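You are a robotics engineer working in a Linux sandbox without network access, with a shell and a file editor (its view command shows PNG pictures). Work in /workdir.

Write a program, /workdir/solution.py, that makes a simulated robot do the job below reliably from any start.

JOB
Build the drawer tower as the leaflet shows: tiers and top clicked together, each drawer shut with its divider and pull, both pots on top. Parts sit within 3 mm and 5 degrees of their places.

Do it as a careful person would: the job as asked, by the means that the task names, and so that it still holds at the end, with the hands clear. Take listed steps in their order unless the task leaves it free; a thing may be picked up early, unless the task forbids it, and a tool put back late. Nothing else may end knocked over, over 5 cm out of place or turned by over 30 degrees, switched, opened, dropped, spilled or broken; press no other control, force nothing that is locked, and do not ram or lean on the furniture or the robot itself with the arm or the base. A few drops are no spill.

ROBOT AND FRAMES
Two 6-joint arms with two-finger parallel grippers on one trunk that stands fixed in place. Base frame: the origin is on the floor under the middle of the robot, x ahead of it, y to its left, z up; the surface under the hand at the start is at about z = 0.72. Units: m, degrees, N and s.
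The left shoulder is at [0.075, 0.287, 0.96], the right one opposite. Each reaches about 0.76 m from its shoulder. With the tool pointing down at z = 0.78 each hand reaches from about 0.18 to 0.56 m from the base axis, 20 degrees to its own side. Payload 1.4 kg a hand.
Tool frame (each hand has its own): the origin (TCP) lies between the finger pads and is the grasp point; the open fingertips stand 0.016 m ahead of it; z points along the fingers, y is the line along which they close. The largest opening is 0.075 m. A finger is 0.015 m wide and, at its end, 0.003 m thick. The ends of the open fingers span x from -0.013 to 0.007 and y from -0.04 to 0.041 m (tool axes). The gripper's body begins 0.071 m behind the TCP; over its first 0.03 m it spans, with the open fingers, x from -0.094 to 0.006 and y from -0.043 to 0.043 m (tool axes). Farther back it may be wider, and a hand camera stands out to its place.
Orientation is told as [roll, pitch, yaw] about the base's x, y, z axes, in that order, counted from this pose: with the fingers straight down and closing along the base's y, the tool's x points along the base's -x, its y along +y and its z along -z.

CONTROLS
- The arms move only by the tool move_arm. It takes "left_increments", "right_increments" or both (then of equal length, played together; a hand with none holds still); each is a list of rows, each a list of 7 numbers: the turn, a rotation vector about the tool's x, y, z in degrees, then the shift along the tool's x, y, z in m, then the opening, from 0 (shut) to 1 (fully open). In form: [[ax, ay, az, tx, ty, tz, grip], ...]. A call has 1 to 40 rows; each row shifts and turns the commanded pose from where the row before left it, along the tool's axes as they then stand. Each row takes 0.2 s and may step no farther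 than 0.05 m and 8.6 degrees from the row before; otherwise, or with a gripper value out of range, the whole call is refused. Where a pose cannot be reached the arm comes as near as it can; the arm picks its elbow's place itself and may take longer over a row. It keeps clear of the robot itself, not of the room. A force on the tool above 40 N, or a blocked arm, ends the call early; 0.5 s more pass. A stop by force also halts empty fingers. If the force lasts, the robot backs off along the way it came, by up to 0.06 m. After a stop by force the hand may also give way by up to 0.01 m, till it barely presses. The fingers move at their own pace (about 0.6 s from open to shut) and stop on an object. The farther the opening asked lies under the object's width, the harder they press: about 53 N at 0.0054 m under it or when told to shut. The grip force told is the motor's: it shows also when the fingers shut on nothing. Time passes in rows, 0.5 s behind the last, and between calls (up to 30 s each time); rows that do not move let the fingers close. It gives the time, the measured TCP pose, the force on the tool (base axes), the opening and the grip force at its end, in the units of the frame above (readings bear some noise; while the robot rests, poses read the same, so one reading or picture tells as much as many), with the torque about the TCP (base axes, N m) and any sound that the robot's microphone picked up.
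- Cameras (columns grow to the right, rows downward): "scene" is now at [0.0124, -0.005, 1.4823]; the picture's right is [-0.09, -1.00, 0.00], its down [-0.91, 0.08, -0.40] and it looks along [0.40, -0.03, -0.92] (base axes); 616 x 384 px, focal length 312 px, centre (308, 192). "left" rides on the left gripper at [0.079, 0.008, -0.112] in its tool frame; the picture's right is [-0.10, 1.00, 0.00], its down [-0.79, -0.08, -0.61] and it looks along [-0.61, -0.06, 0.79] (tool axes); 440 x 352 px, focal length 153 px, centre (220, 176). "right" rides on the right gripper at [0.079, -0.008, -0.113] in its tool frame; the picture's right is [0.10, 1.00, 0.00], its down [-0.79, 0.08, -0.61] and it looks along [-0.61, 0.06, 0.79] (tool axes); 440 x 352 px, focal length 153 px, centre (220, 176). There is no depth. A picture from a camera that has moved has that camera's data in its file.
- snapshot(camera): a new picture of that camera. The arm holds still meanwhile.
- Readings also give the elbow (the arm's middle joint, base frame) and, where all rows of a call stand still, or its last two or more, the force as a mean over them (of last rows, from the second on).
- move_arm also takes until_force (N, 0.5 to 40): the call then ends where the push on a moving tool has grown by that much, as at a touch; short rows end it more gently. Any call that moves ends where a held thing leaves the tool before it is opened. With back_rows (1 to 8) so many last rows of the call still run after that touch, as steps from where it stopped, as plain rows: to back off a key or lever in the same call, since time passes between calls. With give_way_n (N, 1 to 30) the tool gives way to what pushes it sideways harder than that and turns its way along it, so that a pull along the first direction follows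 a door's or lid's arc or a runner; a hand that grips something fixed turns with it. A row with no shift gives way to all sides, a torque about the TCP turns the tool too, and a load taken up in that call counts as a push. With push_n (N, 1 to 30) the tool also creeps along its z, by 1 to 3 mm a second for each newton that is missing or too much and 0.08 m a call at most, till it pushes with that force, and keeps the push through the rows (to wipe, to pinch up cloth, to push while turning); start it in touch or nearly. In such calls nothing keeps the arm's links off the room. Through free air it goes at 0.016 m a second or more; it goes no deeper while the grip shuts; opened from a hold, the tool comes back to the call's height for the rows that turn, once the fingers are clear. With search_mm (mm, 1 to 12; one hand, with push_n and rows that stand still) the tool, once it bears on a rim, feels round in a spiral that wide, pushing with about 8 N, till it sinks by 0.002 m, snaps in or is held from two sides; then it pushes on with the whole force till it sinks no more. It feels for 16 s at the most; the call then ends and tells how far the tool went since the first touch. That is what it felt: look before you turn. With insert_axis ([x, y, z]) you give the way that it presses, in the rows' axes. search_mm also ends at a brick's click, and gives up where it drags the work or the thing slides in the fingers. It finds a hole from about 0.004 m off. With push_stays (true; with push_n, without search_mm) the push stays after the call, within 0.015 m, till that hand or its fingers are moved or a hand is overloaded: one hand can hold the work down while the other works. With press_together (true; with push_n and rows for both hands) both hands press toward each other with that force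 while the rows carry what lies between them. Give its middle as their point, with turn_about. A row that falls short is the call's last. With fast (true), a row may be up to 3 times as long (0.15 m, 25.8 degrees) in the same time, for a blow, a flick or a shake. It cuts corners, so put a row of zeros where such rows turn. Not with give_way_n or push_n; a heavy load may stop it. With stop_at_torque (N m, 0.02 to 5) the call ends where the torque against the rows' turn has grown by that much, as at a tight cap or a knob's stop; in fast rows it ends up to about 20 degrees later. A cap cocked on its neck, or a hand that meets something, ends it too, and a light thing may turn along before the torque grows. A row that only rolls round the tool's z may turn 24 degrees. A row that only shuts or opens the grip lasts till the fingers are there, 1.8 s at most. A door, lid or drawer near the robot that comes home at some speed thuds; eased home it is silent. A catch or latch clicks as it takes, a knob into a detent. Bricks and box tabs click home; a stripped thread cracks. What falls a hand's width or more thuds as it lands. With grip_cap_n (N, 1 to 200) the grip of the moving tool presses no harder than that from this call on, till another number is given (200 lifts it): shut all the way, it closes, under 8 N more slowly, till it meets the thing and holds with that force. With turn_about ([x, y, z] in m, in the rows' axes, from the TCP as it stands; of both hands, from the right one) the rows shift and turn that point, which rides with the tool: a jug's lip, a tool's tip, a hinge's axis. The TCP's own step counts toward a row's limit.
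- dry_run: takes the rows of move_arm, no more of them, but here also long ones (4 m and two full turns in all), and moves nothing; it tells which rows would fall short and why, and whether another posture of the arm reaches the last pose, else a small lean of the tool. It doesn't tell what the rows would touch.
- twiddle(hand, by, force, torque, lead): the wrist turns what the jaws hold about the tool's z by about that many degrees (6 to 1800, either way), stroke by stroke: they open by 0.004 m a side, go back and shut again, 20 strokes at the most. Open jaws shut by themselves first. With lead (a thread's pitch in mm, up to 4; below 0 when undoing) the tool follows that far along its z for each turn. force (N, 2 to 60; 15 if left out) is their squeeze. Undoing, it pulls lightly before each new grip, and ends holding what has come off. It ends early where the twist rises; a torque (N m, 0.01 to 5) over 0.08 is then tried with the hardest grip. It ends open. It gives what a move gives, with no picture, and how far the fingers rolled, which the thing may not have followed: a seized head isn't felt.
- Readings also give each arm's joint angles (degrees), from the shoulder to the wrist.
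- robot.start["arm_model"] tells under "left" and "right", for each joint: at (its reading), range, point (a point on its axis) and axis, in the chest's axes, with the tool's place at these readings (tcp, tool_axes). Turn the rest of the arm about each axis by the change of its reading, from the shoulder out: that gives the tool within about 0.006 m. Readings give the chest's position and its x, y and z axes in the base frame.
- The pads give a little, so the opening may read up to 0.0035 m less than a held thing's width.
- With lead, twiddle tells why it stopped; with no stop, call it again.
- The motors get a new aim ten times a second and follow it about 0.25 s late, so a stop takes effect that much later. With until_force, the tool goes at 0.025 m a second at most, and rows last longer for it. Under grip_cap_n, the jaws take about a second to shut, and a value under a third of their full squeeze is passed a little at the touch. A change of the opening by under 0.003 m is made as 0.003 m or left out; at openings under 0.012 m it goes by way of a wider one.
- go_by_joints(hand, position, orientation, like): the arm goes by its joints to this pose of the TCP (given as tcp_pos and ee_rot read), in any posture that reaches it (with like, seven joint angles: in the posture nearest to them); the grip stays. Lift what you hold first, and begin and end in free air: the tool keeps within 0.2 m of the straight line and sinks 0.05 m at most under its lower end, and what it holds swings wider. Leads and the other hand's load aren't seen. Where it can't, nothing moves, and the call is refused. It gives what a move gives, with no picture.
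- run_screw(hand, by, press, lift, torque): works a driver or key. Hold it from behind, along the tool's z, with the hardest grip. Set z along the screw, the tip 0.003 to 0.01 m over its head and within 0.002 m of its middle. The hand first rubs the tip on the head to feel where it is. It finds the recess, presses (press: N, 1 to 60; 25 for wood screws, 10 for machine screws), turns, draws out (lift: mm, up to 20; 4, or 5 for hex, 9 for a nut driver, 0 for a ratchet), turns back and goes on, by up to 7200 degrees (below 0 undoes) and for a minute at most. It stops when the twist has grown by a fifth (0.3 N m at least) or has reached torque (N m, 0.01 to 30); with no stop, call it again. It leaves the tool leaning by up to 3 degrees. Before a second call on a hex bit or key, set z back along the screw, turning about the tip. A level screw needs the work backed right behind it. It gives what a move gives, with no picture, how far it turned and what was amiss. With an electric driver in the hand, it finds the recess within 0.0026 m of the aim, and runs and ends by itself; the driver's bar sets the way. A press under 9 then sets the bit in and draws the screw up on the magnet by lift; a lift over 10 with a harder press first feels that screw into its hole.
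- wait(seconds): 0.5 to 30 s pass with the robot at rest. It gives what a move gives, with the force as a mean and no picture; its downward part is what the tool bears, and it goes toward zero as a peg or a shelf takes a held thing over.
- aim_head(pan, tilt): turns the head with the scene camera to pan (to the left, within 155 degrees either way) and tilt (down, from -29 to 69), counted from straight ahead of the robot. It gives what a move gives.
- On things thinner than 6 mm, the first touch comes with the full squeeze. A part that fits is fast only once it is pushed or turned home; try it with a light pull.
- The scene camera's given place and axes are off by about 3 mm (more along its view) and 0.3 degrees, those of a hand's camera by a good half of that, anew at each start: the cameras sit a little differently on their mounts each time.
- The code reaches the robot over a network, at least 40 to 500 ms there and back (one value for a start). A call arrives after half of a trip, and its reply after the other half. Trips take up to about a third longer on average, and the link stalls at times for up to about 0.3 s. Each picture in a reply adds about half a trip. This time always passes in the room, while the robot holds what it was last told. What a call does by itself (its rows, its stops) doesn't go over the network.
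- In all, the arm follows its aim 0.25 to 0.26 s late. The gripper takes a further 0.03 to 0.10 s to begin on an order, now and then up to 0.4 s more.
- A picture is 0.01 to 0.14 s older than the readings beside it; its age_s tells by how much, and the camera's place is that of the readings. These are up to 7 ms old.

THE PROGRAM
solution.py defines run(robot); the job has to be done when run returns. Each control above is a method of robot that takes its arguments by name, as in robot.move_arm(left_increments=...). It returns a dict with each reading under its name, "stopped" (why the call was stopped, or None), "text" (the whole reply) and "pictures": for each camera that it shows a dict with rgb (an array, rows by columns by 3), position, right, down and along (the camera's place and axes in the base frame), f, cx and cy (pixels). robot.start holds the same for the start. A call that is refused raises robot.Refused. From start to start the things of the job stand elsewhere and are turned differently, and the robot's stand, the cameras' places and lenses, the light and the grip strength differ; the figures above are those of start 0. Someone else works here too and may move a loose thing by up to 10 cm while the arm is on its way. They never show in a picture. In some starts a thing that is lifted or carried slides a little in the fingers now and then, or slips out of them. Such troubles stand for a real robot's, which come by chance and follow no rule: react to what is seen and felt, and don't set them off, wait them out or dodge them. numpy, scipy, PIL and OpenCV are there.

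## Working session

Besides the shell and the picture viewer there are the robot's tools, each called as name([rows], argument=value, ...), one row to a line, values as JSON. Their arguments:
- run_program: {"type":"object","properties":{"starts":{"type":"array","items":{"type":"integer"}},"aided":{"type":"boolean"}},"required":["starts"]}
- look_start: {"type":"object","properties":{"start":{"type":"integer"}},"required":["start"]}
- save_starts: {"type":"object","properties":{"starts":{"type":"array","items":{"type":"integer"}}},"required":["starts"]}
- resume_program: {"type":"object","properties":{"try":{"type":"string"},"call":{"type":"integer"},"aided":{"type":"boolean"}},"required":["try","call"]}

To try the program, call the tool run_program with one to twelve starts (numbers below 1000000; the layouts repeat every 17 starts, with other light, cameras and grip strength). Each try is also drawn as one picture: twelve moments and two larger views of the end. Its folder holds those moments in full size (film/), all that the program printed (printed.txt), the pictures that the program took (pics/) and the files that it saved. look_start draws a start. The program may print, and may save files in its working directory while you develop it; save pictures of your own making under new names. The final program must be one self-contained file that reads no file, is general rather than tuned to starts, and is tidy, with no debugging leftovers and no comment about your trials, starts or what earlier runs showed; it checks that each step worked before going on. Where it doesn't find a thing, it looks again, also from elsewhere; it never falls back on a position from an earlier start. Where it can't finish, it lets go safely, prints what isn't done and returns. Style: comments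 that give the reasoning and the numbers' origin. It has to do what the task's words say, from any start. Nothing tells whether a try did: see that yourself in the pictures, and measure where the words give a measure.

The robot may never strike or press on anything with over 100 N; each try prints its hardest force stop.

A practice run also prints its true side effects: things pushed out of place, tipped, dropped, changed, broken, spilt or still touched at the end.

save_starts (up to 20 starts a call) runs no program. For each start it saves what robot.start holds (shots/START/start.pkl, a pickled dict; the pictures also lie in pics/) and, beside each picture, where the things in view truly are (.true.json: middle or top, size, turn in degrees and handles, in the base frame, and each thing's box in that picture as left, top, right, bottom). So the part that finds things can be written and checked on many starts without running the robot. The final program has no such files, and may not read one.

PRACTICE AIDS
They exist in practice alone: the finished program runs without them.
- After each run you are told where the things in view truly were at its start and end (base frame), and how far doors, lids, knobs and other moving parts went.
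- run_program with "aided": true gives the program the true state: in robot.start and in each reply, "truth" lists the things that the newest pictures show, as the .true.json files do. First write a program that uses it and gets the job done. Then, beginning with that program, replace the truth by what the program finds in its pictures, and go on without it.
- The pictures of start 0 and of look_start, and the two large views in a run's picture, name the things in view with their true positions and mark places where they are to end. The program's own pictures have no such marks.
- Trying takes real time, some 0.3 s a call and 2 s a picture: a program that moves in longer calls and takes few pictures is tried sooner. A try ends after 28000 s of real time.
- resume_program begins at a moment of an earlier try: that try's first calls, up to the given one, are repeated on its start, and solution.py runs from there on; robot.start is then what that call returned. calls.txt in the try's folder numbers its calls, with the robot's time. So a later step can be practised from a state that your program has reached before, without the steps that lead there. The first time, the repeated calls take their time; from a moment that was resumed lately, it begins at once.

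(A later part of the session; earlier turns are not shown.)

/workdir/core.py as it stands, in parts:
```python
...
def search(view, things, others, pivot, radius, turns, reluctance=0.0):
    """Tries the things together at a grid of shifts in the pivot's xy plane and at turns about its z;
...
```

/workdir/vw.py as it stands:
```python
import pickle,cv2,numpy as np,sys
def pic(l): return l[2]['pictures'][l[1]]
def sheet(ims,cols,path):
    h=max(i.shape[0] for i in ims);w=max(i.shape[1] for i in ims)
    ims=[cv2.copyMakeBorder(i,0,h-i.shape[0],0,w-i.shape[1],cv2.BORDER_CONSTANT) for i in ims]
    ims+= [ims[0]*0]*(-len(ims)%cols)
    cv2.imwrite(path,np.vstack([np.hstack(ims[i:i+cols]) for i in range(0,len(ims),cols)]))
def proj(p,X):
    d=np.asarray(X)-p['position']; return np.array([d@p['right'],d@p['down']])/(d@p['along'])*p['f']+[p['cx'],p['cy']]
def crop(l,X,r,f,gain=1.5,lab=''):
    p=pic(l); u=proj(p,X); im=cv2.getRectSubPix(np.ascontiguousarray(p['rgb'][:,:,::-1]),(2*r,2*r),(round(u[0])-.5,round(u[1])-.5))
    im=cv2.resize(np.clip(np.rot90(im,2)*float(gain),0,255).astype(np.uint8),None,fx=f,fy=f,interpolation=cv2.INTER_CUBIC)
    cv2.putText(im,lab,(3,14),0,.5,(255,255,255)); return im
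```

View /workdir/runs/067_start502/film.png

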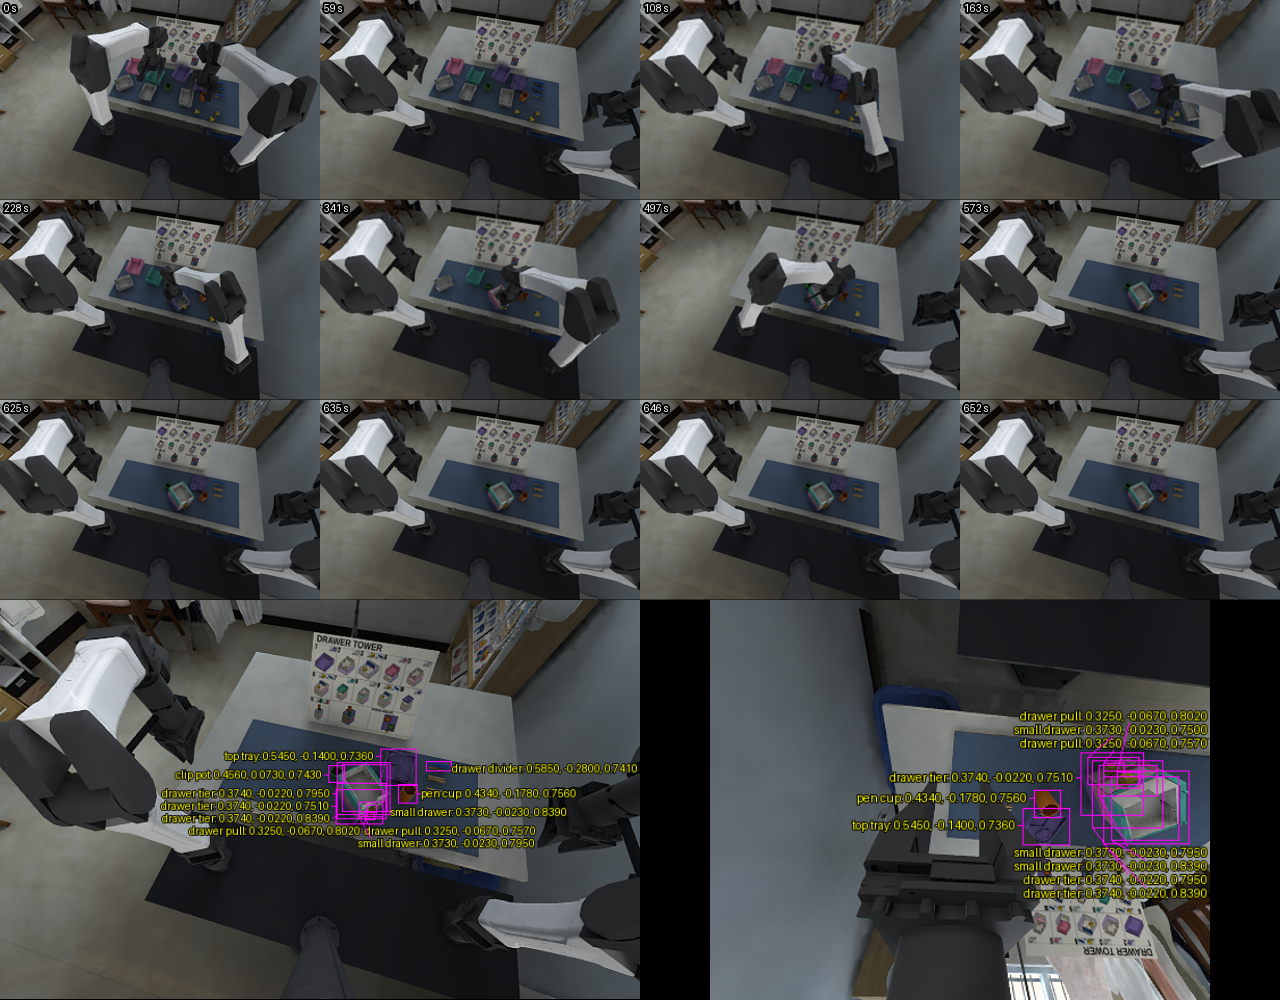

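```bash
cd /workdir && ls && cmp solution.py sol_067.py && cat fp.py && cat runs/067_start502/printed.txt && sed -n 290,335p runs/067_start502/calls.txt | cut -c1-220
```

```text
__pycache__
a1.py
a2.py
bel.py
build.py
c1.pkl
c1.py
c2.py
cl.py
core.py
core_old.py
corner.py
dev.py
drop.py
drop2.py
drop3.py
dv.py
dv_old.py
e1.py
e2.py
e3.py
e4.py
e5.py
e6.pkl
e6.py
e7.py
e8.py
ed.py
fp.py
full.py
g1.pkl
g1.py
g2.py
g3.py
geo.py
kin.py
lay.py
ld.py
lg.sh
lk.py
ls.sh
md.sh
mk.sh
mt.py
pics
r1.py
r1_38_226.pkl
r1_38_228.pkl
r1_38_229.pkl
r1_38_230.pkl
r1_38_232.pkl
r1_38_233.pkl
r2.py
r3.py
r4.py
r5.py
r6.py
r7.py
r8.py
raw.py
rp.py
rt.py
runs
sc.py
sd.py
shots
sm.sh
so.py
sol_042.py
sol_057.py
sol_062.py
sol_067.py
solution.py
src
src_040
src_041
src_046
src_052
src_056
src_059
src_062
start0
t1.py
t10.py
t11.py
t12.py
t13.py
t14.py
t15.py
t16.py
t17.py
t18.py
t19.py
t2.py
t20.py
t21.py
t22.py
t23.py
t24.out
t24.py
t24_a.out
t25.py
t26.py
t27.py
t28.py
t29.pkl
t29.py
t3.py
t30.py
t31.py
t32.py
t4.py
t5.py
t6.py
t7.py
t8.py
t8_0.pkl
t8_1.pkl
t9.py
v
vw.py
wedge.py
x1.py
x2.py
xl.py
# fp.py RUN:start call,call.. [cols] [scale]: the pictures of a final run, by call number
import sys,glob,cv2,re
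from vw import sheet
r,s=sys.argv[1].split(':'); d='runs/%03d_start%s'%(int(r),s)
calls=[int(l.split()[0]) for l in open(d+'/calls.txt') if 'snapshot' in l]
pics=sorted((p for p in glob.glob(d+'/pics/*.png') if '/000_' not in p),key=lambda p:int(re.search(r'/(\d+)_[a-z]+.png',p)[1]))
assert len(pics)==len(calls),(len(pics),len(calls))
ims=[]; sc=float(sys.argv[4]) if len(sys.argv)>4 else 1
for n in map(int,sys.argv[2].split(',')):
    p=pics[calls.index(n)]; im=cv2.imread(p); im=im if 'scene' in p else im[::-1,::-1].copy()
    im=cv2.convertScaleAbs(cv2.resize(im,None,fx=sc,fy=sc,interpolation=cv2.INTER_CUBIC),alpha=1.5); cv2.putText(im,str(n),(3,14),0,.5,(0,255,255)); ims.append(im)
sheet(ims,int(sys.argv[3]) if len(sys.argv)>3 else 2,'v/a.png')
Setback: the pull is not in its seat
Setback: there is no way to grasp the pull
Setback: there is no way to grasp the pull
Setback: there is no way to grasp the pull
Setback: there is no way to grasp the pull
Setback: there is no way to grasp the pull
Setback: there is no way to grasp the pull
Setback: there is no way to grasp the pull
Not done: the top tray is not built in; the clip pot is not built in; the pen cup is not built in; the divider is not built in; the pull is not built in; a drawer was not seen shut; a drawer was not seen shut; a drawer was not seen shut.
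290 501.3 s move_arm
291 503.0 s move_arm
292 503.2 s snapshot
293 503.6 s snapshot
294 508.9 s move_arm
295 512.6 s move_arm
296 512.8 s snapshot
297 514.1 s move_arm
298 514.3 s snapshot
299 516.0 s move_arm
300 516.9 s move_arm
301 518.0 s move_arm
302 519.4 s move_arm
303 527.5 s move_arm
304 527.7 s snapshot
305 529.0 s move_arm
306 530.7 s move_arm
307 531.0 s snapshot
308 532.0 s move_arm
309 535.7 s move_arm
310 537.2 s move_arm
311 537.4 s snapshot
312 539.0 s move_arm
313 539.2 s snapshot
314 541.3 s move_arm
315 542.4 s move_arm
316 544.0 s move_arm
317 545.1 s move_arm
318 547.8 s move_arm
319 549.1 s move_arm
320 550.2 s move_arm
321 550.5 s snapshot
322 557.1 s move_arm
323 557.3 s snapshot
324 564.7 s move_arm
325 564.9 s snapshot
326 567.4 s move_arm
327 572.4 s move_arm
328 572.7 s snapshot
329 576.8 s move_arm
330 577.0 s snapshot
331 583.9 s move_arm
332 584.1 s snapshot
333 587.7 s move_arm
334 587.9 s snapshot
335 588.3 s snapshot
```

```bash
cd /workdir && cat src/80_job.py
```

```text
# ---------------------------------------------------------------------------------------------
# The job.
# ---------------------------------------------------------------------------------------------

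class Joint:
    """How a part goes into its seat on another part.

    The fits have about half a millimetre of play, less than the arm's scatter. So the part goes in
    tilted, its lowest corner (the pivot) well inside the opening; it is dragged until that corner
    meets the wall, and set straight on the way down. The soft arm makes a drag of 4 mm about 1 N.
    A step is the pivot's x, y, z from its seated place (mm) and the pitch and roll (degrees).
    A part that is less than its catch (mm) over the seat can only go down into it."""

    def __init__(self, seat, pivot, entry, rest, play, catch=3.5, nod=0):
        self.seat, self.pivot, self.play, self.catch = pose(np.array(seat) * MM), np.array(pivot) * MM, play, catch * MM
        self.entry, self.rest, self.rise = entry, rest, (entry[0][2] + 10) * MM
        self.at_rest = self.seat @ turned_about(self.pivot * Y, nod * DEG * X)

    def poses(self, steps, side, sweep=1):
        """A side of -1 mirrors the steps; with a wider sweep they begin farther inside the opening."""
        return [self.seat @ pose(np.array([side * (x * sweep if x < 0 else x), y, z]) * MM)
                @ turned_about(self.pivot * (side, 1, 1), np.radians([pitch, side * roll, 0]))
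                for x, y, z, pitch, roll in steps]

    def stages(self, carrier, side):
        """What a grasp has to allow: the way down from above, and the steps with the full tilt."""
        from_seat = inverse(carrier.pose @ self.seat)
        return rising(self.rise) + [carrier.pose @ T @ from_seat for T in self.poses(self.entry[:3], side)]


# The walls' top is 37 mm over the seat. Going in with its back first, the drawer turns the tier
# into line like the blades of scissors. The last step shuts it.
DRAWER_JOINT = Joint((0, -1.5, 6.7), (42.4, 59.4, 0),
                     [(-3, -5, 46, -4, 7), (-3, -5, 33, -4, 7), (3.5, -5, 33, -4, 7), (4, -5, 29, -4, 2), (2.5, -4.5, 23, -2, 0)],
                     [(1, -4, 12, 0, 0), (0, -3, 1, 0, 0), (0, 4, 0, 0, 0)], spread((0.3, 1.5, 0.1), (0.1, 0.1, 0.3)), catch=20)
# The inner flange rides on the wall's top, 19.5 mm over the seat, till the outer one, hanging lower,
# is stopped by the wall; then one groove drops over the wall, and is dragged to the notch's side.
PULL_JOINT = Joint((0, -64.9, 15.5), (13, 7, 0),
                   [(-1.5, -3.2, 24, 12, 13), (-1.5, -3.2, 17, 12, 13), (-1, 3.5, 17, 12, 13), (5, 1.5, 16.5, 7, 12),
                    (4, 0.7, 13, 2, 3), (2, 0, 10, 0, 0)],
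                   [(0, 2, 3, 0, 0), (0, 2.5, -1.5, 0, 0)], spread((0.3, 0.4, 0.2), (1.5, 0.5, 1)), catch=14.5, nod=3)
# The rails are flared at the top, 31 mm over the seat; only the length is tight.
DIVIDER_JOINT = Joint((0, 12, 4), (39, 0, 0),
                      [(-2.8, 0, 37, 0, 7), (-2.8, 0, 26.5, 0, 7), (4.5, 0, 26.5, 0, 7), (3.5, 0.5, 22, 0, 2),
                       (1.5, 1.5, 17, 0, 0)],
                      [(0, 2.5, 3, 0, 0), (0, 2.5, -1.5, 0, 0)], spread((0.3, 0.4, 0.2), (1.5, 0.2, 0.5)), catch=19)
# The pegs, 6 mm high, find their holes from 1.5 mm off; a spiral under a growing load does the rest.
SPIRAL = [(r * np.cos(r * 5), r * np.sin(r * 5), 4.5 - r, 0, 0) for r in np.arange(1.5, 4.2, 0.2)]
TIER_JOINT = Joint((0, 0, 44), (0, 0, 0), [(0, 0, 10, 0, 0), (0, 0, 3.5, 0, 0), *SPIRAL, (0, 0, -1.5, 0, 0)],
                   [], spread((0.2, 0.2, 0.7), 0.2))
# The rims of the pots' sockets are 6 mm high.
POT_JOINT = Joint((20, -28, 9), (20, 20, 0),
                  [(-2.5, -2.5, 12, -9, 9), (-2.5, -2.5, 1.5, -9, 9), (3.5, 3.5, 1.5, -9, 9), (3.5, 3.5, 0, -2, 2),
                   (0, 0, -2, 0, 0)],
                  [], spread((0.4, 0.4, 0.3), (0.1, 0.1, 1)))
CUP_JOINT = Joint((-20, 28, 9), (22, 0, 0),
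                  [(-3, 0, 12, 0, 9), (-3, 0, 1.5, 0, 9), (4, 0, 1.5, 0, 9), (4, 0, 0, 0, 2), (0, 0, -2, 0, 0)],
                  [], spread((0.4, 0.4, 0.3), 0.1))

SITE = Solid([box(-52 - 12, 52 + 12, -62 - 30, 62 + 8, 0, 155)])  # the tower, with room for fingers
ELBOW_ROOM = Solid([np.vstack([circle(130, 0, 12), circle(130, 50, 12)])])  # all that a leaning gripper sweeps
CLICK_FORCES = (4, 14, 20, 25, 31)  # N; push fits take up to 24 N, and the joints' friction eats some
DRAWER_SLIDE = spread((0, 2, 0), 0)
SHUTTING_OVERSHOOTS = (4 * MM, 6 * MM, 9 * MM)  # the arm gives that much under 1 to 2 N, too little to shift the tower
SWEEPS = (1, 1, 2, 2, 1)  # one for each try: from either side, then again allowing for twice the error
PATIENCE = 8  # setbacks in a row
MOST_STEPS = 90  # the job takes 22; the rest is for setbacks and for parts that have to be stood up


def alike(thing, T):
    """The poses that a part's symmetry makes the same as T."""
    return [T @ upright(0, 0, 0, angle) for angle in np.arange(0, 2 * np.pi - 0.01, max(thing.shape.period, np.pi / 4))]


class Job(Handling):
    def __init__(self, robot):
        super().__init__(robot)
        self.site = None
        self.mishaps = Setback, robot.Refused, ValueError  # the last comes from fitting a picture that shows nothing

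    def choose_site(self):
        """Where both hands reach with the fingers straight down and little is in the way. The front
        faces the right arm, which has the pulls and dividers on its side."""
        options = []
        for x, y in itertools.product(np.arange(0.30, 0.56, 0.01), np.arange(-0.1, 0.05, 0.01)):
            T = upright(x, y, BOARD_TOP, -45 * DEG)
            overhang = max(0, self.bench.off_board(carry(T, TIER.outline)).max())
            options.append((np.hypot(x - 0.34, y + 0.02) + 0.025 * len(self.blockers(T)) + 10 * overhang, T))
        self.site = min(options, key=first_of)[1]

    def blockers(self, site):
        return [thing for thing in self.bench.loose() if thing is not self.bench.tiers[0]
                and SITE.distance(carry(inverse(site) @ thing.pose, thing.shape.outline)).min() < 0]

    def hemmed_in(self, thing):
        """Whether no hand could take a part beside the finished tower. Tipped pads have too little hold on the tray."""
        ways, skew = self.planner.ways_to_take(thing, [*self.bench.fixed, (SITE, self.site, None)])
        return not ways or (thing.shape is TRAY and skew.any())

    def make_room(self, tier):
        """Before the tower grows by a tier, moves what it would cut off. On a full board, that waits for the next tier."""
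        for thing in self.bench.loose():
            if thing is not tier and distances(thing.pose, self.site) < 0.3 and self.hemmed_in(thing):
                with contextlib.suppress(NoGrasp):
                    self.clear_away(thing)

    def fetch(self, thing, goals, waiting=()):
        """Ends with the part in a hand, in a grasp that suits one of the goals; on the way it may be
        put down and taken anew. Without goals, any place will do that leaves room for the waiting parts."""
        for arm in self.bench.arms:
            if arm.held not in (None, thing):
                self.clear_away(arm.held)
        reserved = [(ELBOW_ROOM, other.pose, None) for other in waiting]
        for _ in range(7):
            move = self.take(thing, lambda: self.planner.plan(thing, goals, (SITE, self.site, None), reserved))
            if move is None:
                neighbour = self.planner.in_the_way(thing, waiting) or next(iter(self.blockers(self.site)), None)
                if len(waiting) > 1 or neighbour in (None, thing, *waiting):
                    break
                self.clear_away(neighbour, [*waiting, thing])
            elif not goals or any(move.goal is goal for goal, _ in goals):
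                return move
            else:
                self.put_down(move.arm, move.goal)
        raise NoGrasp(f'there is no way to grasp the {thing.name}')

    def clear_away(self, thing, waiting=()):
        move = self.fetch(thing, [], waiting)
        self.put_down(move.arm, move.goal)

    def rescue(self, thing):
        """Stands a fallen part up. A divider would only just stand, so it stays in a hand instead."""
        move = self.fetch(thing, [])
        flat = thing.shape is DIVIDER and move.grasp.feel
        if flat and (meeting := self.planner.meeting(move.arm)):
            self.hand_over(move.arm, meeting)
        elif flat or thing.shape is not DIVIDER:
            self.put_down(move.arm, move.goal)

    def set_base(self, base):
        for pull in self.bench.pulls:
            if pull.found and not pull.examined:
                self.inspect(pull)
        for thing in self.blockers(self.site):
            self.clear_away(thing)
        self.make_room(base)
        move = self.fetch(base, [(self.site, PLAIN_LIFT)])
        self.put_down(move.arm, move.goal)
        base.built = True

    def offset(self, thing, carrier, seat):
        """Where a part is, counted from a seat and in its axes."""
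        return motion_to(inverse(carrier.pose @ seat) @ thing.pose, np.eye(4))

    def watch_tower(self, arm):
        tower = self.bench.tower()
        return any(thing in tower for thing in self.watch(arm, tower))

    def shake(self, touched, share):
        """Touching the tower may shift it, or a drawer in it."""
        self.bench.tiers[0].loosen(share * standing(2, 1.5))
        if touched.shape is DRAWER:
            touched.loosen(share * DRAWER_SLIDE)

    def height_over(self, thing, T):
        """How far the highest corner of a part's underside is over that underside at pose T."""
        return carry(inverse(T) @ thing.pose, thing.shape.outline * (1, 1, 0))[:, 2].max()

    def insert(self, arm, carrier, joint, side, sweep):
        """One try at bringing the held part home. Tells whether its seat has caught it."""
        thing = arm.held

        def tools(steps):
            return [carrier.pose @ T @ inverse(thing.local) for T in joint.poses(steps, side, sweep)]

        self.slide(arm, tools(joint.entry)[0])
        self.watch_tower(arm)
        self.settle(arm, tools(joint.entry)[0], 1.5 * MM)
        self.slide(arm, *tools(joint.entry)[1:], pace=0.004, free=False)
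        if joint.rest and self.height_over(thing, carrier.pose @ joint.poses(joint.entry, side)[-1]) < 4.5 * MM:
            self.slide(arm, *tools(joint.rest), pace=0.006, free=False)
        self.shake(carrier, 1)
        self.watch_tower(arm)
        # Each wrong place at that depth is 5 mm off or more. Between the side walls there is none.
        beside = np.abs(self.offset(thing, carrier, joint.seat)) - joint.play
        return self.height_over(thing, carrier.pose @ joint.seat) < joint.catch and beside[bool(joint.rest):2].max() < 3.5 * MM

    def look_from_aside(self, arm, carrier, joint):
        """A big part hides the tower when it is right over it, so each try begins with a look from one side."""
        seat = carrier.pose @ joint.seat
        tool = lifted(seat, joint.rise + 0.01) @ inverse(arm.held.local)
        aside = [pose(share * (seat - tool)[:3, 3] * (1, 1, 0)) @ tool for share in (1.2, 0.6, 0)]
        self.travel_to(arm, aside[int(np.argmax(np.isfinite(posture_cost(arm, np.array(aside)))))])
        if not self.watch_tower(arm):
            raise Setback('the tower is not in its place')

    def lift_out(self, arm, carrier, over):
        """Ends a failed try, unless the drawer comes along: then the part is wedged in its seat, and both go back."""
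        wedged = arm.hand.pose
        self.slide(arm, lifted(wedged, max(0, (over - wedged)[2, 3])))
        free = carrier.shape is not DRAWER or carrier in self.watch(arm, self.bench.tower())
        if not free:
            self.slide(arm, wedged, pace=0.006, free=False)
        return free

    def build_in(self, thing, carrier, joint):
        if thing.shape is TIER and not thing.carrier:
            self.make_room(thing)
        seat = carrier.pose @ joint.seat
        move = self.fetch(thing, [(T, joint.stages(carrier, side)) for T in alike(thing, seat) for side in (1, -1)])
        arm, snaps = move.arm, move.arm.snaps
        thing.turn_nearest_to(thing.pose @ inverse(move.goal) @ seat)
        for attempt, sweep in enumerate(SWEEPS):
            if thing.shape is DIVIDER:
                self.show(arm)
            self.look_from_aside(arm, carrier, joint)
            seat, grasp = carrier.pose @ joint.seat, self.planner.grasps_of(thing)[:1]
            sides = [side for side in (1, -1)
                     if (arm, 0) in self.planner.holds(thing, seat, grasp, joint.stages(carrier, side))] or [1, -1]
            over = lifted(seat, joint.rise) @ inverse(thing.local)
            self.slide(arm, over)
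            if self.insert(arm, carrier, joint, sides[attempt % len(sides)], sweep) or not self.lift_out(arm, carrier, over):
                return self.let_go(arm, carrier, joint, arm.snaps > snaps)
        if thing.shape is not DIVIDER:  # it may lie otherwise in the fingers than it seems to, so take it anew
            self.back_off(arm)
            self.clear_away(thing)
        raise Setback(f'the {thing.name} would not go in')

    def let_go(self, arm, carrier, joint, snapped):
        """A part that the fingers held askew sticks on the way down. Let go, it rights itself and drops;
        a light push with the shut fingers makes sure of that."""
        thing = arm.held
        clear, stuck = above(thing, arm.hand.pose, 0.025), self.height_over(thing, carrier.pose @ joint.seat) > 3.5 * MM
        self.release(arm)
        thing.put(carrier.pose @ joint.at_rest, joint.play, carrier)
        thing.home = joint is TIER_JOINT and snapped
        self.withdraw(arm, clear)
        if stuck:
            arm.grip(0.0)
            self.slide(arm, above(thing, clear, -0.004), pace=0.008, free=False)
            self.withdraw(arm, above(thing, clear, 0.025))
            arm.grip(arm.grasp.opening)
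        self.shake(carrier, 0.5)
        # Edge on, a divider that is still stuck would look no different.
        viewers = itertools.chain([] if stuck and thing.shape is DIVIDER else [arm], self.views_round(thing, 2))
        if not any(thing in self.look(viewer, [*self.bench.tower(), thing]) for viewer in viewers):
            raise Setback(f'the {thing.name} is not in its seat')
        thing.built = True

    def click(self, thing):
        """Presses with shut fingers on a tier's floor, amid its four pegs, ever harder till it snaps."""
        floor = (1 - thing.shape.hit(Z, -Z[None])[0][0]) / MM
        pokes = [grasp for along, y in itertools.product((X, Y, unit(X + Y), unit(X - Y)), (4, 2))
                 for grasp in pinches(thing.shape, (0, y, floor), along, 0, -4, gaps=(0,), cost=(4 - y) / 4)]
        ways = self.planner.holds(thing, thing.pose, pokes, rising(0.05))
        if not ways:
            raise Setback(f'no hand can press on the {thing.name}')
        arm, index = min(ways, key=lambda way: ways[way] + (way[0] in self.parked))
        self.travel_to(arm, above(thing, thing.pose @ pokes[index].pose, 0.02), 0.0)
        if thing not in self.look(arm, self.bench.tower()):
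            raise Setback('the tower is not in its place')
        tool, snaps = lifted(thing.pose @ pokes[index].pose, -4 * MM), arm.snaps
        self.slide(arm, lifted(tool, 0.008))
        self.settle(arm, lifted(tool, 0.008), 1.5 * MM)
        angles = arm.hand.solve([tool], arm.hand.angles)[0][0]
        for force in CLICK_FORCES:
            if arm.snaps == snaps:
                self.press(arm, angles, force)
        self.shake(thing, 1)
        thing.home, thing.tries = arm.snaps > snaps, thing.tries + 1
        self.back_off(arm)
        if not thing.home:
            raise Setback(f'the {thing.name} did not click')

    def stands_out(self, drawer):
        return -self.offset(drawer, drawer.carrier, DRAWER_JOINT.seat)[1]

    def pushes(self, pull, way):
        """The cheapest arm and tool pose, told in the tier's frame, with the shut fingertips on the
        knob of a shut drawer, that is also free so far before it."""
        tier = pull.carrier.carrier.pose
        knob = tier @ DRAWER_JOINT.seat @ PULL_JOINT.seat @ pose((0, PULL.low[1], 0.009))
        skin, tips = gripper_skin(0), np.array([(x, y, TIP) for x in (-8.5 * MM, 7 * MM) for y in (-3 * MM, 3 * MM)])
        before, ends, nearness = pose(-way * knob[:3, 1]), [], []
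        for side, lean, roll in itertools.product(np.radians([0, 35, -35, 60, -60]), np.radians([25, 40, 55]),
                                                  np.arange(12) * 30 * DEG):
            R = turn(side * Z) @ turn(lean * X) @ turn(roll * Z) @ FINGERS_DOWN
            tool = knob @ pose(-max(tips @ R.T, key=lambda tip: tip[1]), R)
            if clearance(carry(before @ tool, skin), self.bench.obstacles()) > 5 * MM \
                    and clearance(carry(tool, skin), self.bench.obstacles([pull, pull.carrier])) > 5 * MM:
                ends.append(tool)
                nearness.append(2 - clearance(carry(tool, BODY_SKIN), self.bench.obstacles(), 0.04) / 0.02)
        stages = np.array(ends), before @ ends, before @ ends @ pose(-0.04 * Z)
        options = [(cost + nearness[i] + (arm in self.parked), i, arm) for arm in self.bench.arms if ends
                   for i, cost in enumerate(np.max([posture_cost(arm, tools) for tools in stages], 0))]
        cost, i, arm = min(options, key=first_of, default=(np.inf, 0, None))
        if not np.isfinite(cost):
            raise Setback('no hand can reach a pull')
        return arm, inverse(tier) @ ends[i]

    def shut(self, pull):
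        """Looks at a drawer from in front, and pushes it home by its knob till it is seen to be shut."""
        bench, drawer = self.bench, pull.carrier
        way = max(self.stands_out(drawer), 0) + 0.012
        arm, touch = self.pushes(pull, way)

        def tool(beyond):
            return drawer.carrier.pose @ pose(beyond * Y) @ touch

        self.travel_to(arm, tool(-way) @ pose(-0.04 * Z), 0.0)
        for beyond in (*SHUTTING_OVERSHOOTS, None):
            for other in bench.drawers:
                other.loosen(DRAWER_SLIDE)
            seen = self.look(arm, [*bench.tower(), *bench.drawers, *bench.pulls])
            if not any(thing in seen for thing in bench.tower()):
                raise Setback('the tower is not in its place')
            # Shut to 0.8 mm and known to as much leaves a safe margin to the 3 mm that are allowed.
            measured = (pull in seen or drawer in seen) and np.linalg.norm(drawer.doubt(drawer.carrier)[:3]) < 0.8 * MM
            drawer.home = measured and self.stands_out(drawer) < 0.8 * MM
            if drawer.home:
                return
            if beyond is None:
                drawer.tries += 1
                raise Setback('a drawer would not shut')
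            self.slide(arm, tool(-way))
            self.settle(arm, tool(-way), 1.5 * MM)
            self.slide(arm, tool(beyond), pace=0.003, free=False)
            self.slide(arm, tool(-way), tool(-way) @ pose(-0.04 * Z))
            self.shake(drawer, 1)

    def next_step(self):
        """The first step of the leaflet that is not done yet, as (parts that would do, carrier, joint)."""
        bench = self.bench

        def built_on(carrier, things):
            return next((thing for thing in things if thing.built and thing.carrier is carrier), None)

        steps = []
        for tier, upper in zip(bench.tiers, [*bench.tiers[1:], bench.tray]):
            drawer = built_on(tier, bench.drawers)
            steps += [(bench.drawers, tier, DRAWER_JOINT), (bench.pulls, drawer, PULL_JOINT),
                      (bench.dividers, drawer, DIVIDER_JOINT), ([upper], tier, TIER_JOINT)]
        steps += [([bench.pot], bench.tray, POT_JOINT), ([bench.cup], bench.tray, CUP_JOINT)]
        return next((step for step in steps if not built_on(step[1], step[0])), None)

    def nearest(self, things):
        """A part that is in a hand, else the one next to the tower."""
        spare = [thing for thing in things if thing.found and not thing.built]
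        if not spare:
            raise Setback(f'no {things[0].name} is to be found')
        return min(spare, key=lambda thing: distances(thing.pose, self.site) - isinstance(thing.carrier, Hand))

    def find_tower(self):
        """Makes sure of the tower's place; it may have been pushed or moved by up to 10 cm. Tells whether it was seen."""
        bench, tower = self.bench, self.bench.tower()
        close_views = map(bench.close_view, self.views_of(tower[0].pose[:3, 3], 2, 0.32))
        for view in itertools.chain([bench.overview()], close_views):
            before = bench.belief.snapshot()
            for doubt in (standing(2, 2), standing(35, 12)):
                bench.tiers[0].loosen(doubt)
                if tower[0] in bench.align(view, tower):
                    self.site = bench.tiers[0].pose
                    return True
                bench.belief.restore(before)
        return False

    def review(self, thing, joint):
        """A part was let go in its seat but not seen there. If it turns out to sit amiss, it is taken anew."""
        thing.loosen(spread(3, 4))
        if not sum(thing in self.look(arm, [*self.bench.tower(), thing]) for arm in self.views_round(thing, 3)):
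            thing.forget(upset=True)
        else:
            thing.built = (np.abs(self.offset(thing, thing.carrier, joint.seat)) < spread(2, 5) + 2 * joint.play).all()

    def recover(self):
        """After a setback: hands clear, and a fresh look at the tower."""
        for arm in self.bench.arms:
            if arm not in self.parked:
                self.back_off(arm)
        self.park_both()
        if self.bench.tower() and not self.find_tower():
            self.find_missing()  # a part that has fallen onto it may hide it
            if not self.find_tower():
                raise Setback('the tower is nowhere to be seen')
        things, carrier, joint = self.next_step() or ([], None, None)
        for thing in things:
            if thing.carrier is carrier and not thing.built:
                self.review(thing, joint)

    def advance(self):
        """Does the next thing that is to be done. Tells whether there was one."""
        bench, step = self.bench, self.next_step()
        unclicked = [thing for thing in (*bench.tiers[1:], bench.tray) if thing.built and not thing.home and thing.tries < 2]
        unshut = [pull for pull in bench.pulls if pull.built and not pull.carrier.home and pull.carrier.tries < 3]
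        if self.site is None:
            self.take_stock()
            self.choose_site()
        elif unclicked:
            self.click(unclicked[0])
        elif step:
            self.check_stock()
            fallen = [thing for thing in bench.loose() if thing.fallen and (thing.shape is not DIVIDER or thing in step[0])]
            if fallen:
                self.rescue(fallen[0])
            elif bench.tiers[0].built:
                self.build_in(self.nearest(step[0]), *step[1:])
            else:
                self.set_base(self.nearest(bench.tiers[:1]))
        elif unshut:
            self.shut(max(unshut, key=lambda pull: pull.pose[2, 3]))
        else:
            return False
        return True

    def work(self):
        """Goes on, step by step, till all is done or one step has failed too often."""
        setbacks = 0
        for _ in range(MOST_STEPS):
            try:
                if setbacks:
                    self.recover()
                if not self.advance():
                    return
                setbacks = 0
            except self.mishaps as setback:
                print('Setback:', setback)
                setbacks += 1
                if setbacks == PATIENCE:
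                    return
            for arm in self.bench.arms:
                arm.shunned = arm.shunned + [arm.bound_for] * (arm not in self.parked) if setbacks else []

    def leave(self):
        """Puts down what is still held, and takes the hands away from the work."""
        for arm in self.bench.arms:
            with contextlib.suppress(*self.mishaps):
                if arm not in self.parked:
                    self.back_off(arm)
            for _ in range(3):
                with contextlib.suppress(*self.mishaps):
                    if arm.held:
                        self.clear_away(arm.held)
                    self.park(arm)

    def left_undone(self):
        bench = self.bench
        stacked = [thing for thing in (*bench.tiers[1:], bench.tray) if thing.built]
        return ([f'the {thing.name} is not built in' for thing in bench.things if not thing.built]
                + [f'the {thing.name} was not heard to click' for thing in stacked if not thing.home]
                + ['a drawer was not seen shut' for drawer in bench.drawers if drawer.built and not drawer.home])


def run(robot):
    job = Job(robot)
    job.work()
    job.leave()
    undone = job.left_undone()
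    print('Not done: ' + '; '.join(undone) + '.' if undone else 'The drawer tower is built.')
```

```bash
cd /workdir && python3 fp.py 67:502 298,304,307,311,313,321,323,325 4 1 && echo ok
```

```text
ok
```

View /workdir/v/a.png

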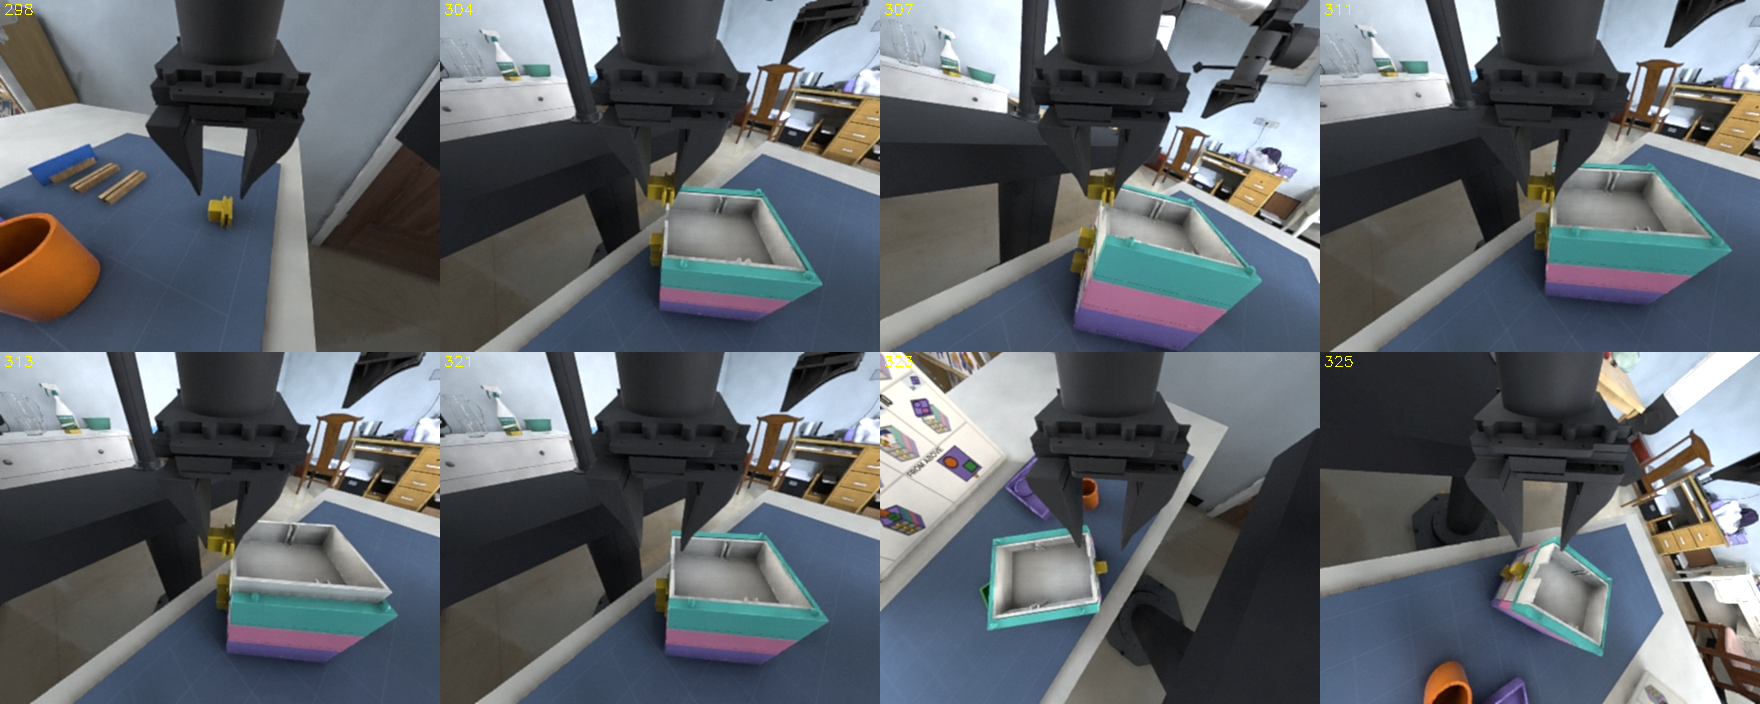

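```bash
cd /workdir && cat > zz.py <<'E'
import sys,glob,cv2,re
from vw import sheet
r,s=sys.argv[1].split(':'); d='runs/%03d_start%s'%(int(r),s)
calls=[int(l.split()[0]) for l in open(d+'/calls.txt') if 'snapshot' in l]
pics=sorted((p for p in glob.glob(d+'/pics/*.png') if '/000_' not in p),key=lambda p:int(re.search(r'/(\d+)_[a-z]+.png',p)[1]))
ims=[]
x0,y0,x1,y1=map(int,sys.argv[3].split(','))
for n in map(int,sys.argv[2].split(',')):
    p=pics[calls.index(n)]; im=cv2.imread(p); im=im if 'scene' in p else im[::-1,::-1].copy()
    im=cv2.convertScaleAbs(cv2.resize(im[y0:y1,x0:x1],None,fx=6,fy=6,interpolation=cv2.INTER_CUBIC),alpha=1.7); cv2.putText(im,str(n),(3,14),0,.5,(0,255,255)); ims.append(im)
sheet(ims,int(sys.argv[4]),'v/a.png')
E
python3 zz.py 67:502 304,307,311,313 170,140,290,260 2; ls runs/067_start502 | head -20
```

```text
calls.txt
film
film.png
pics
printed.txt
solution.py
```

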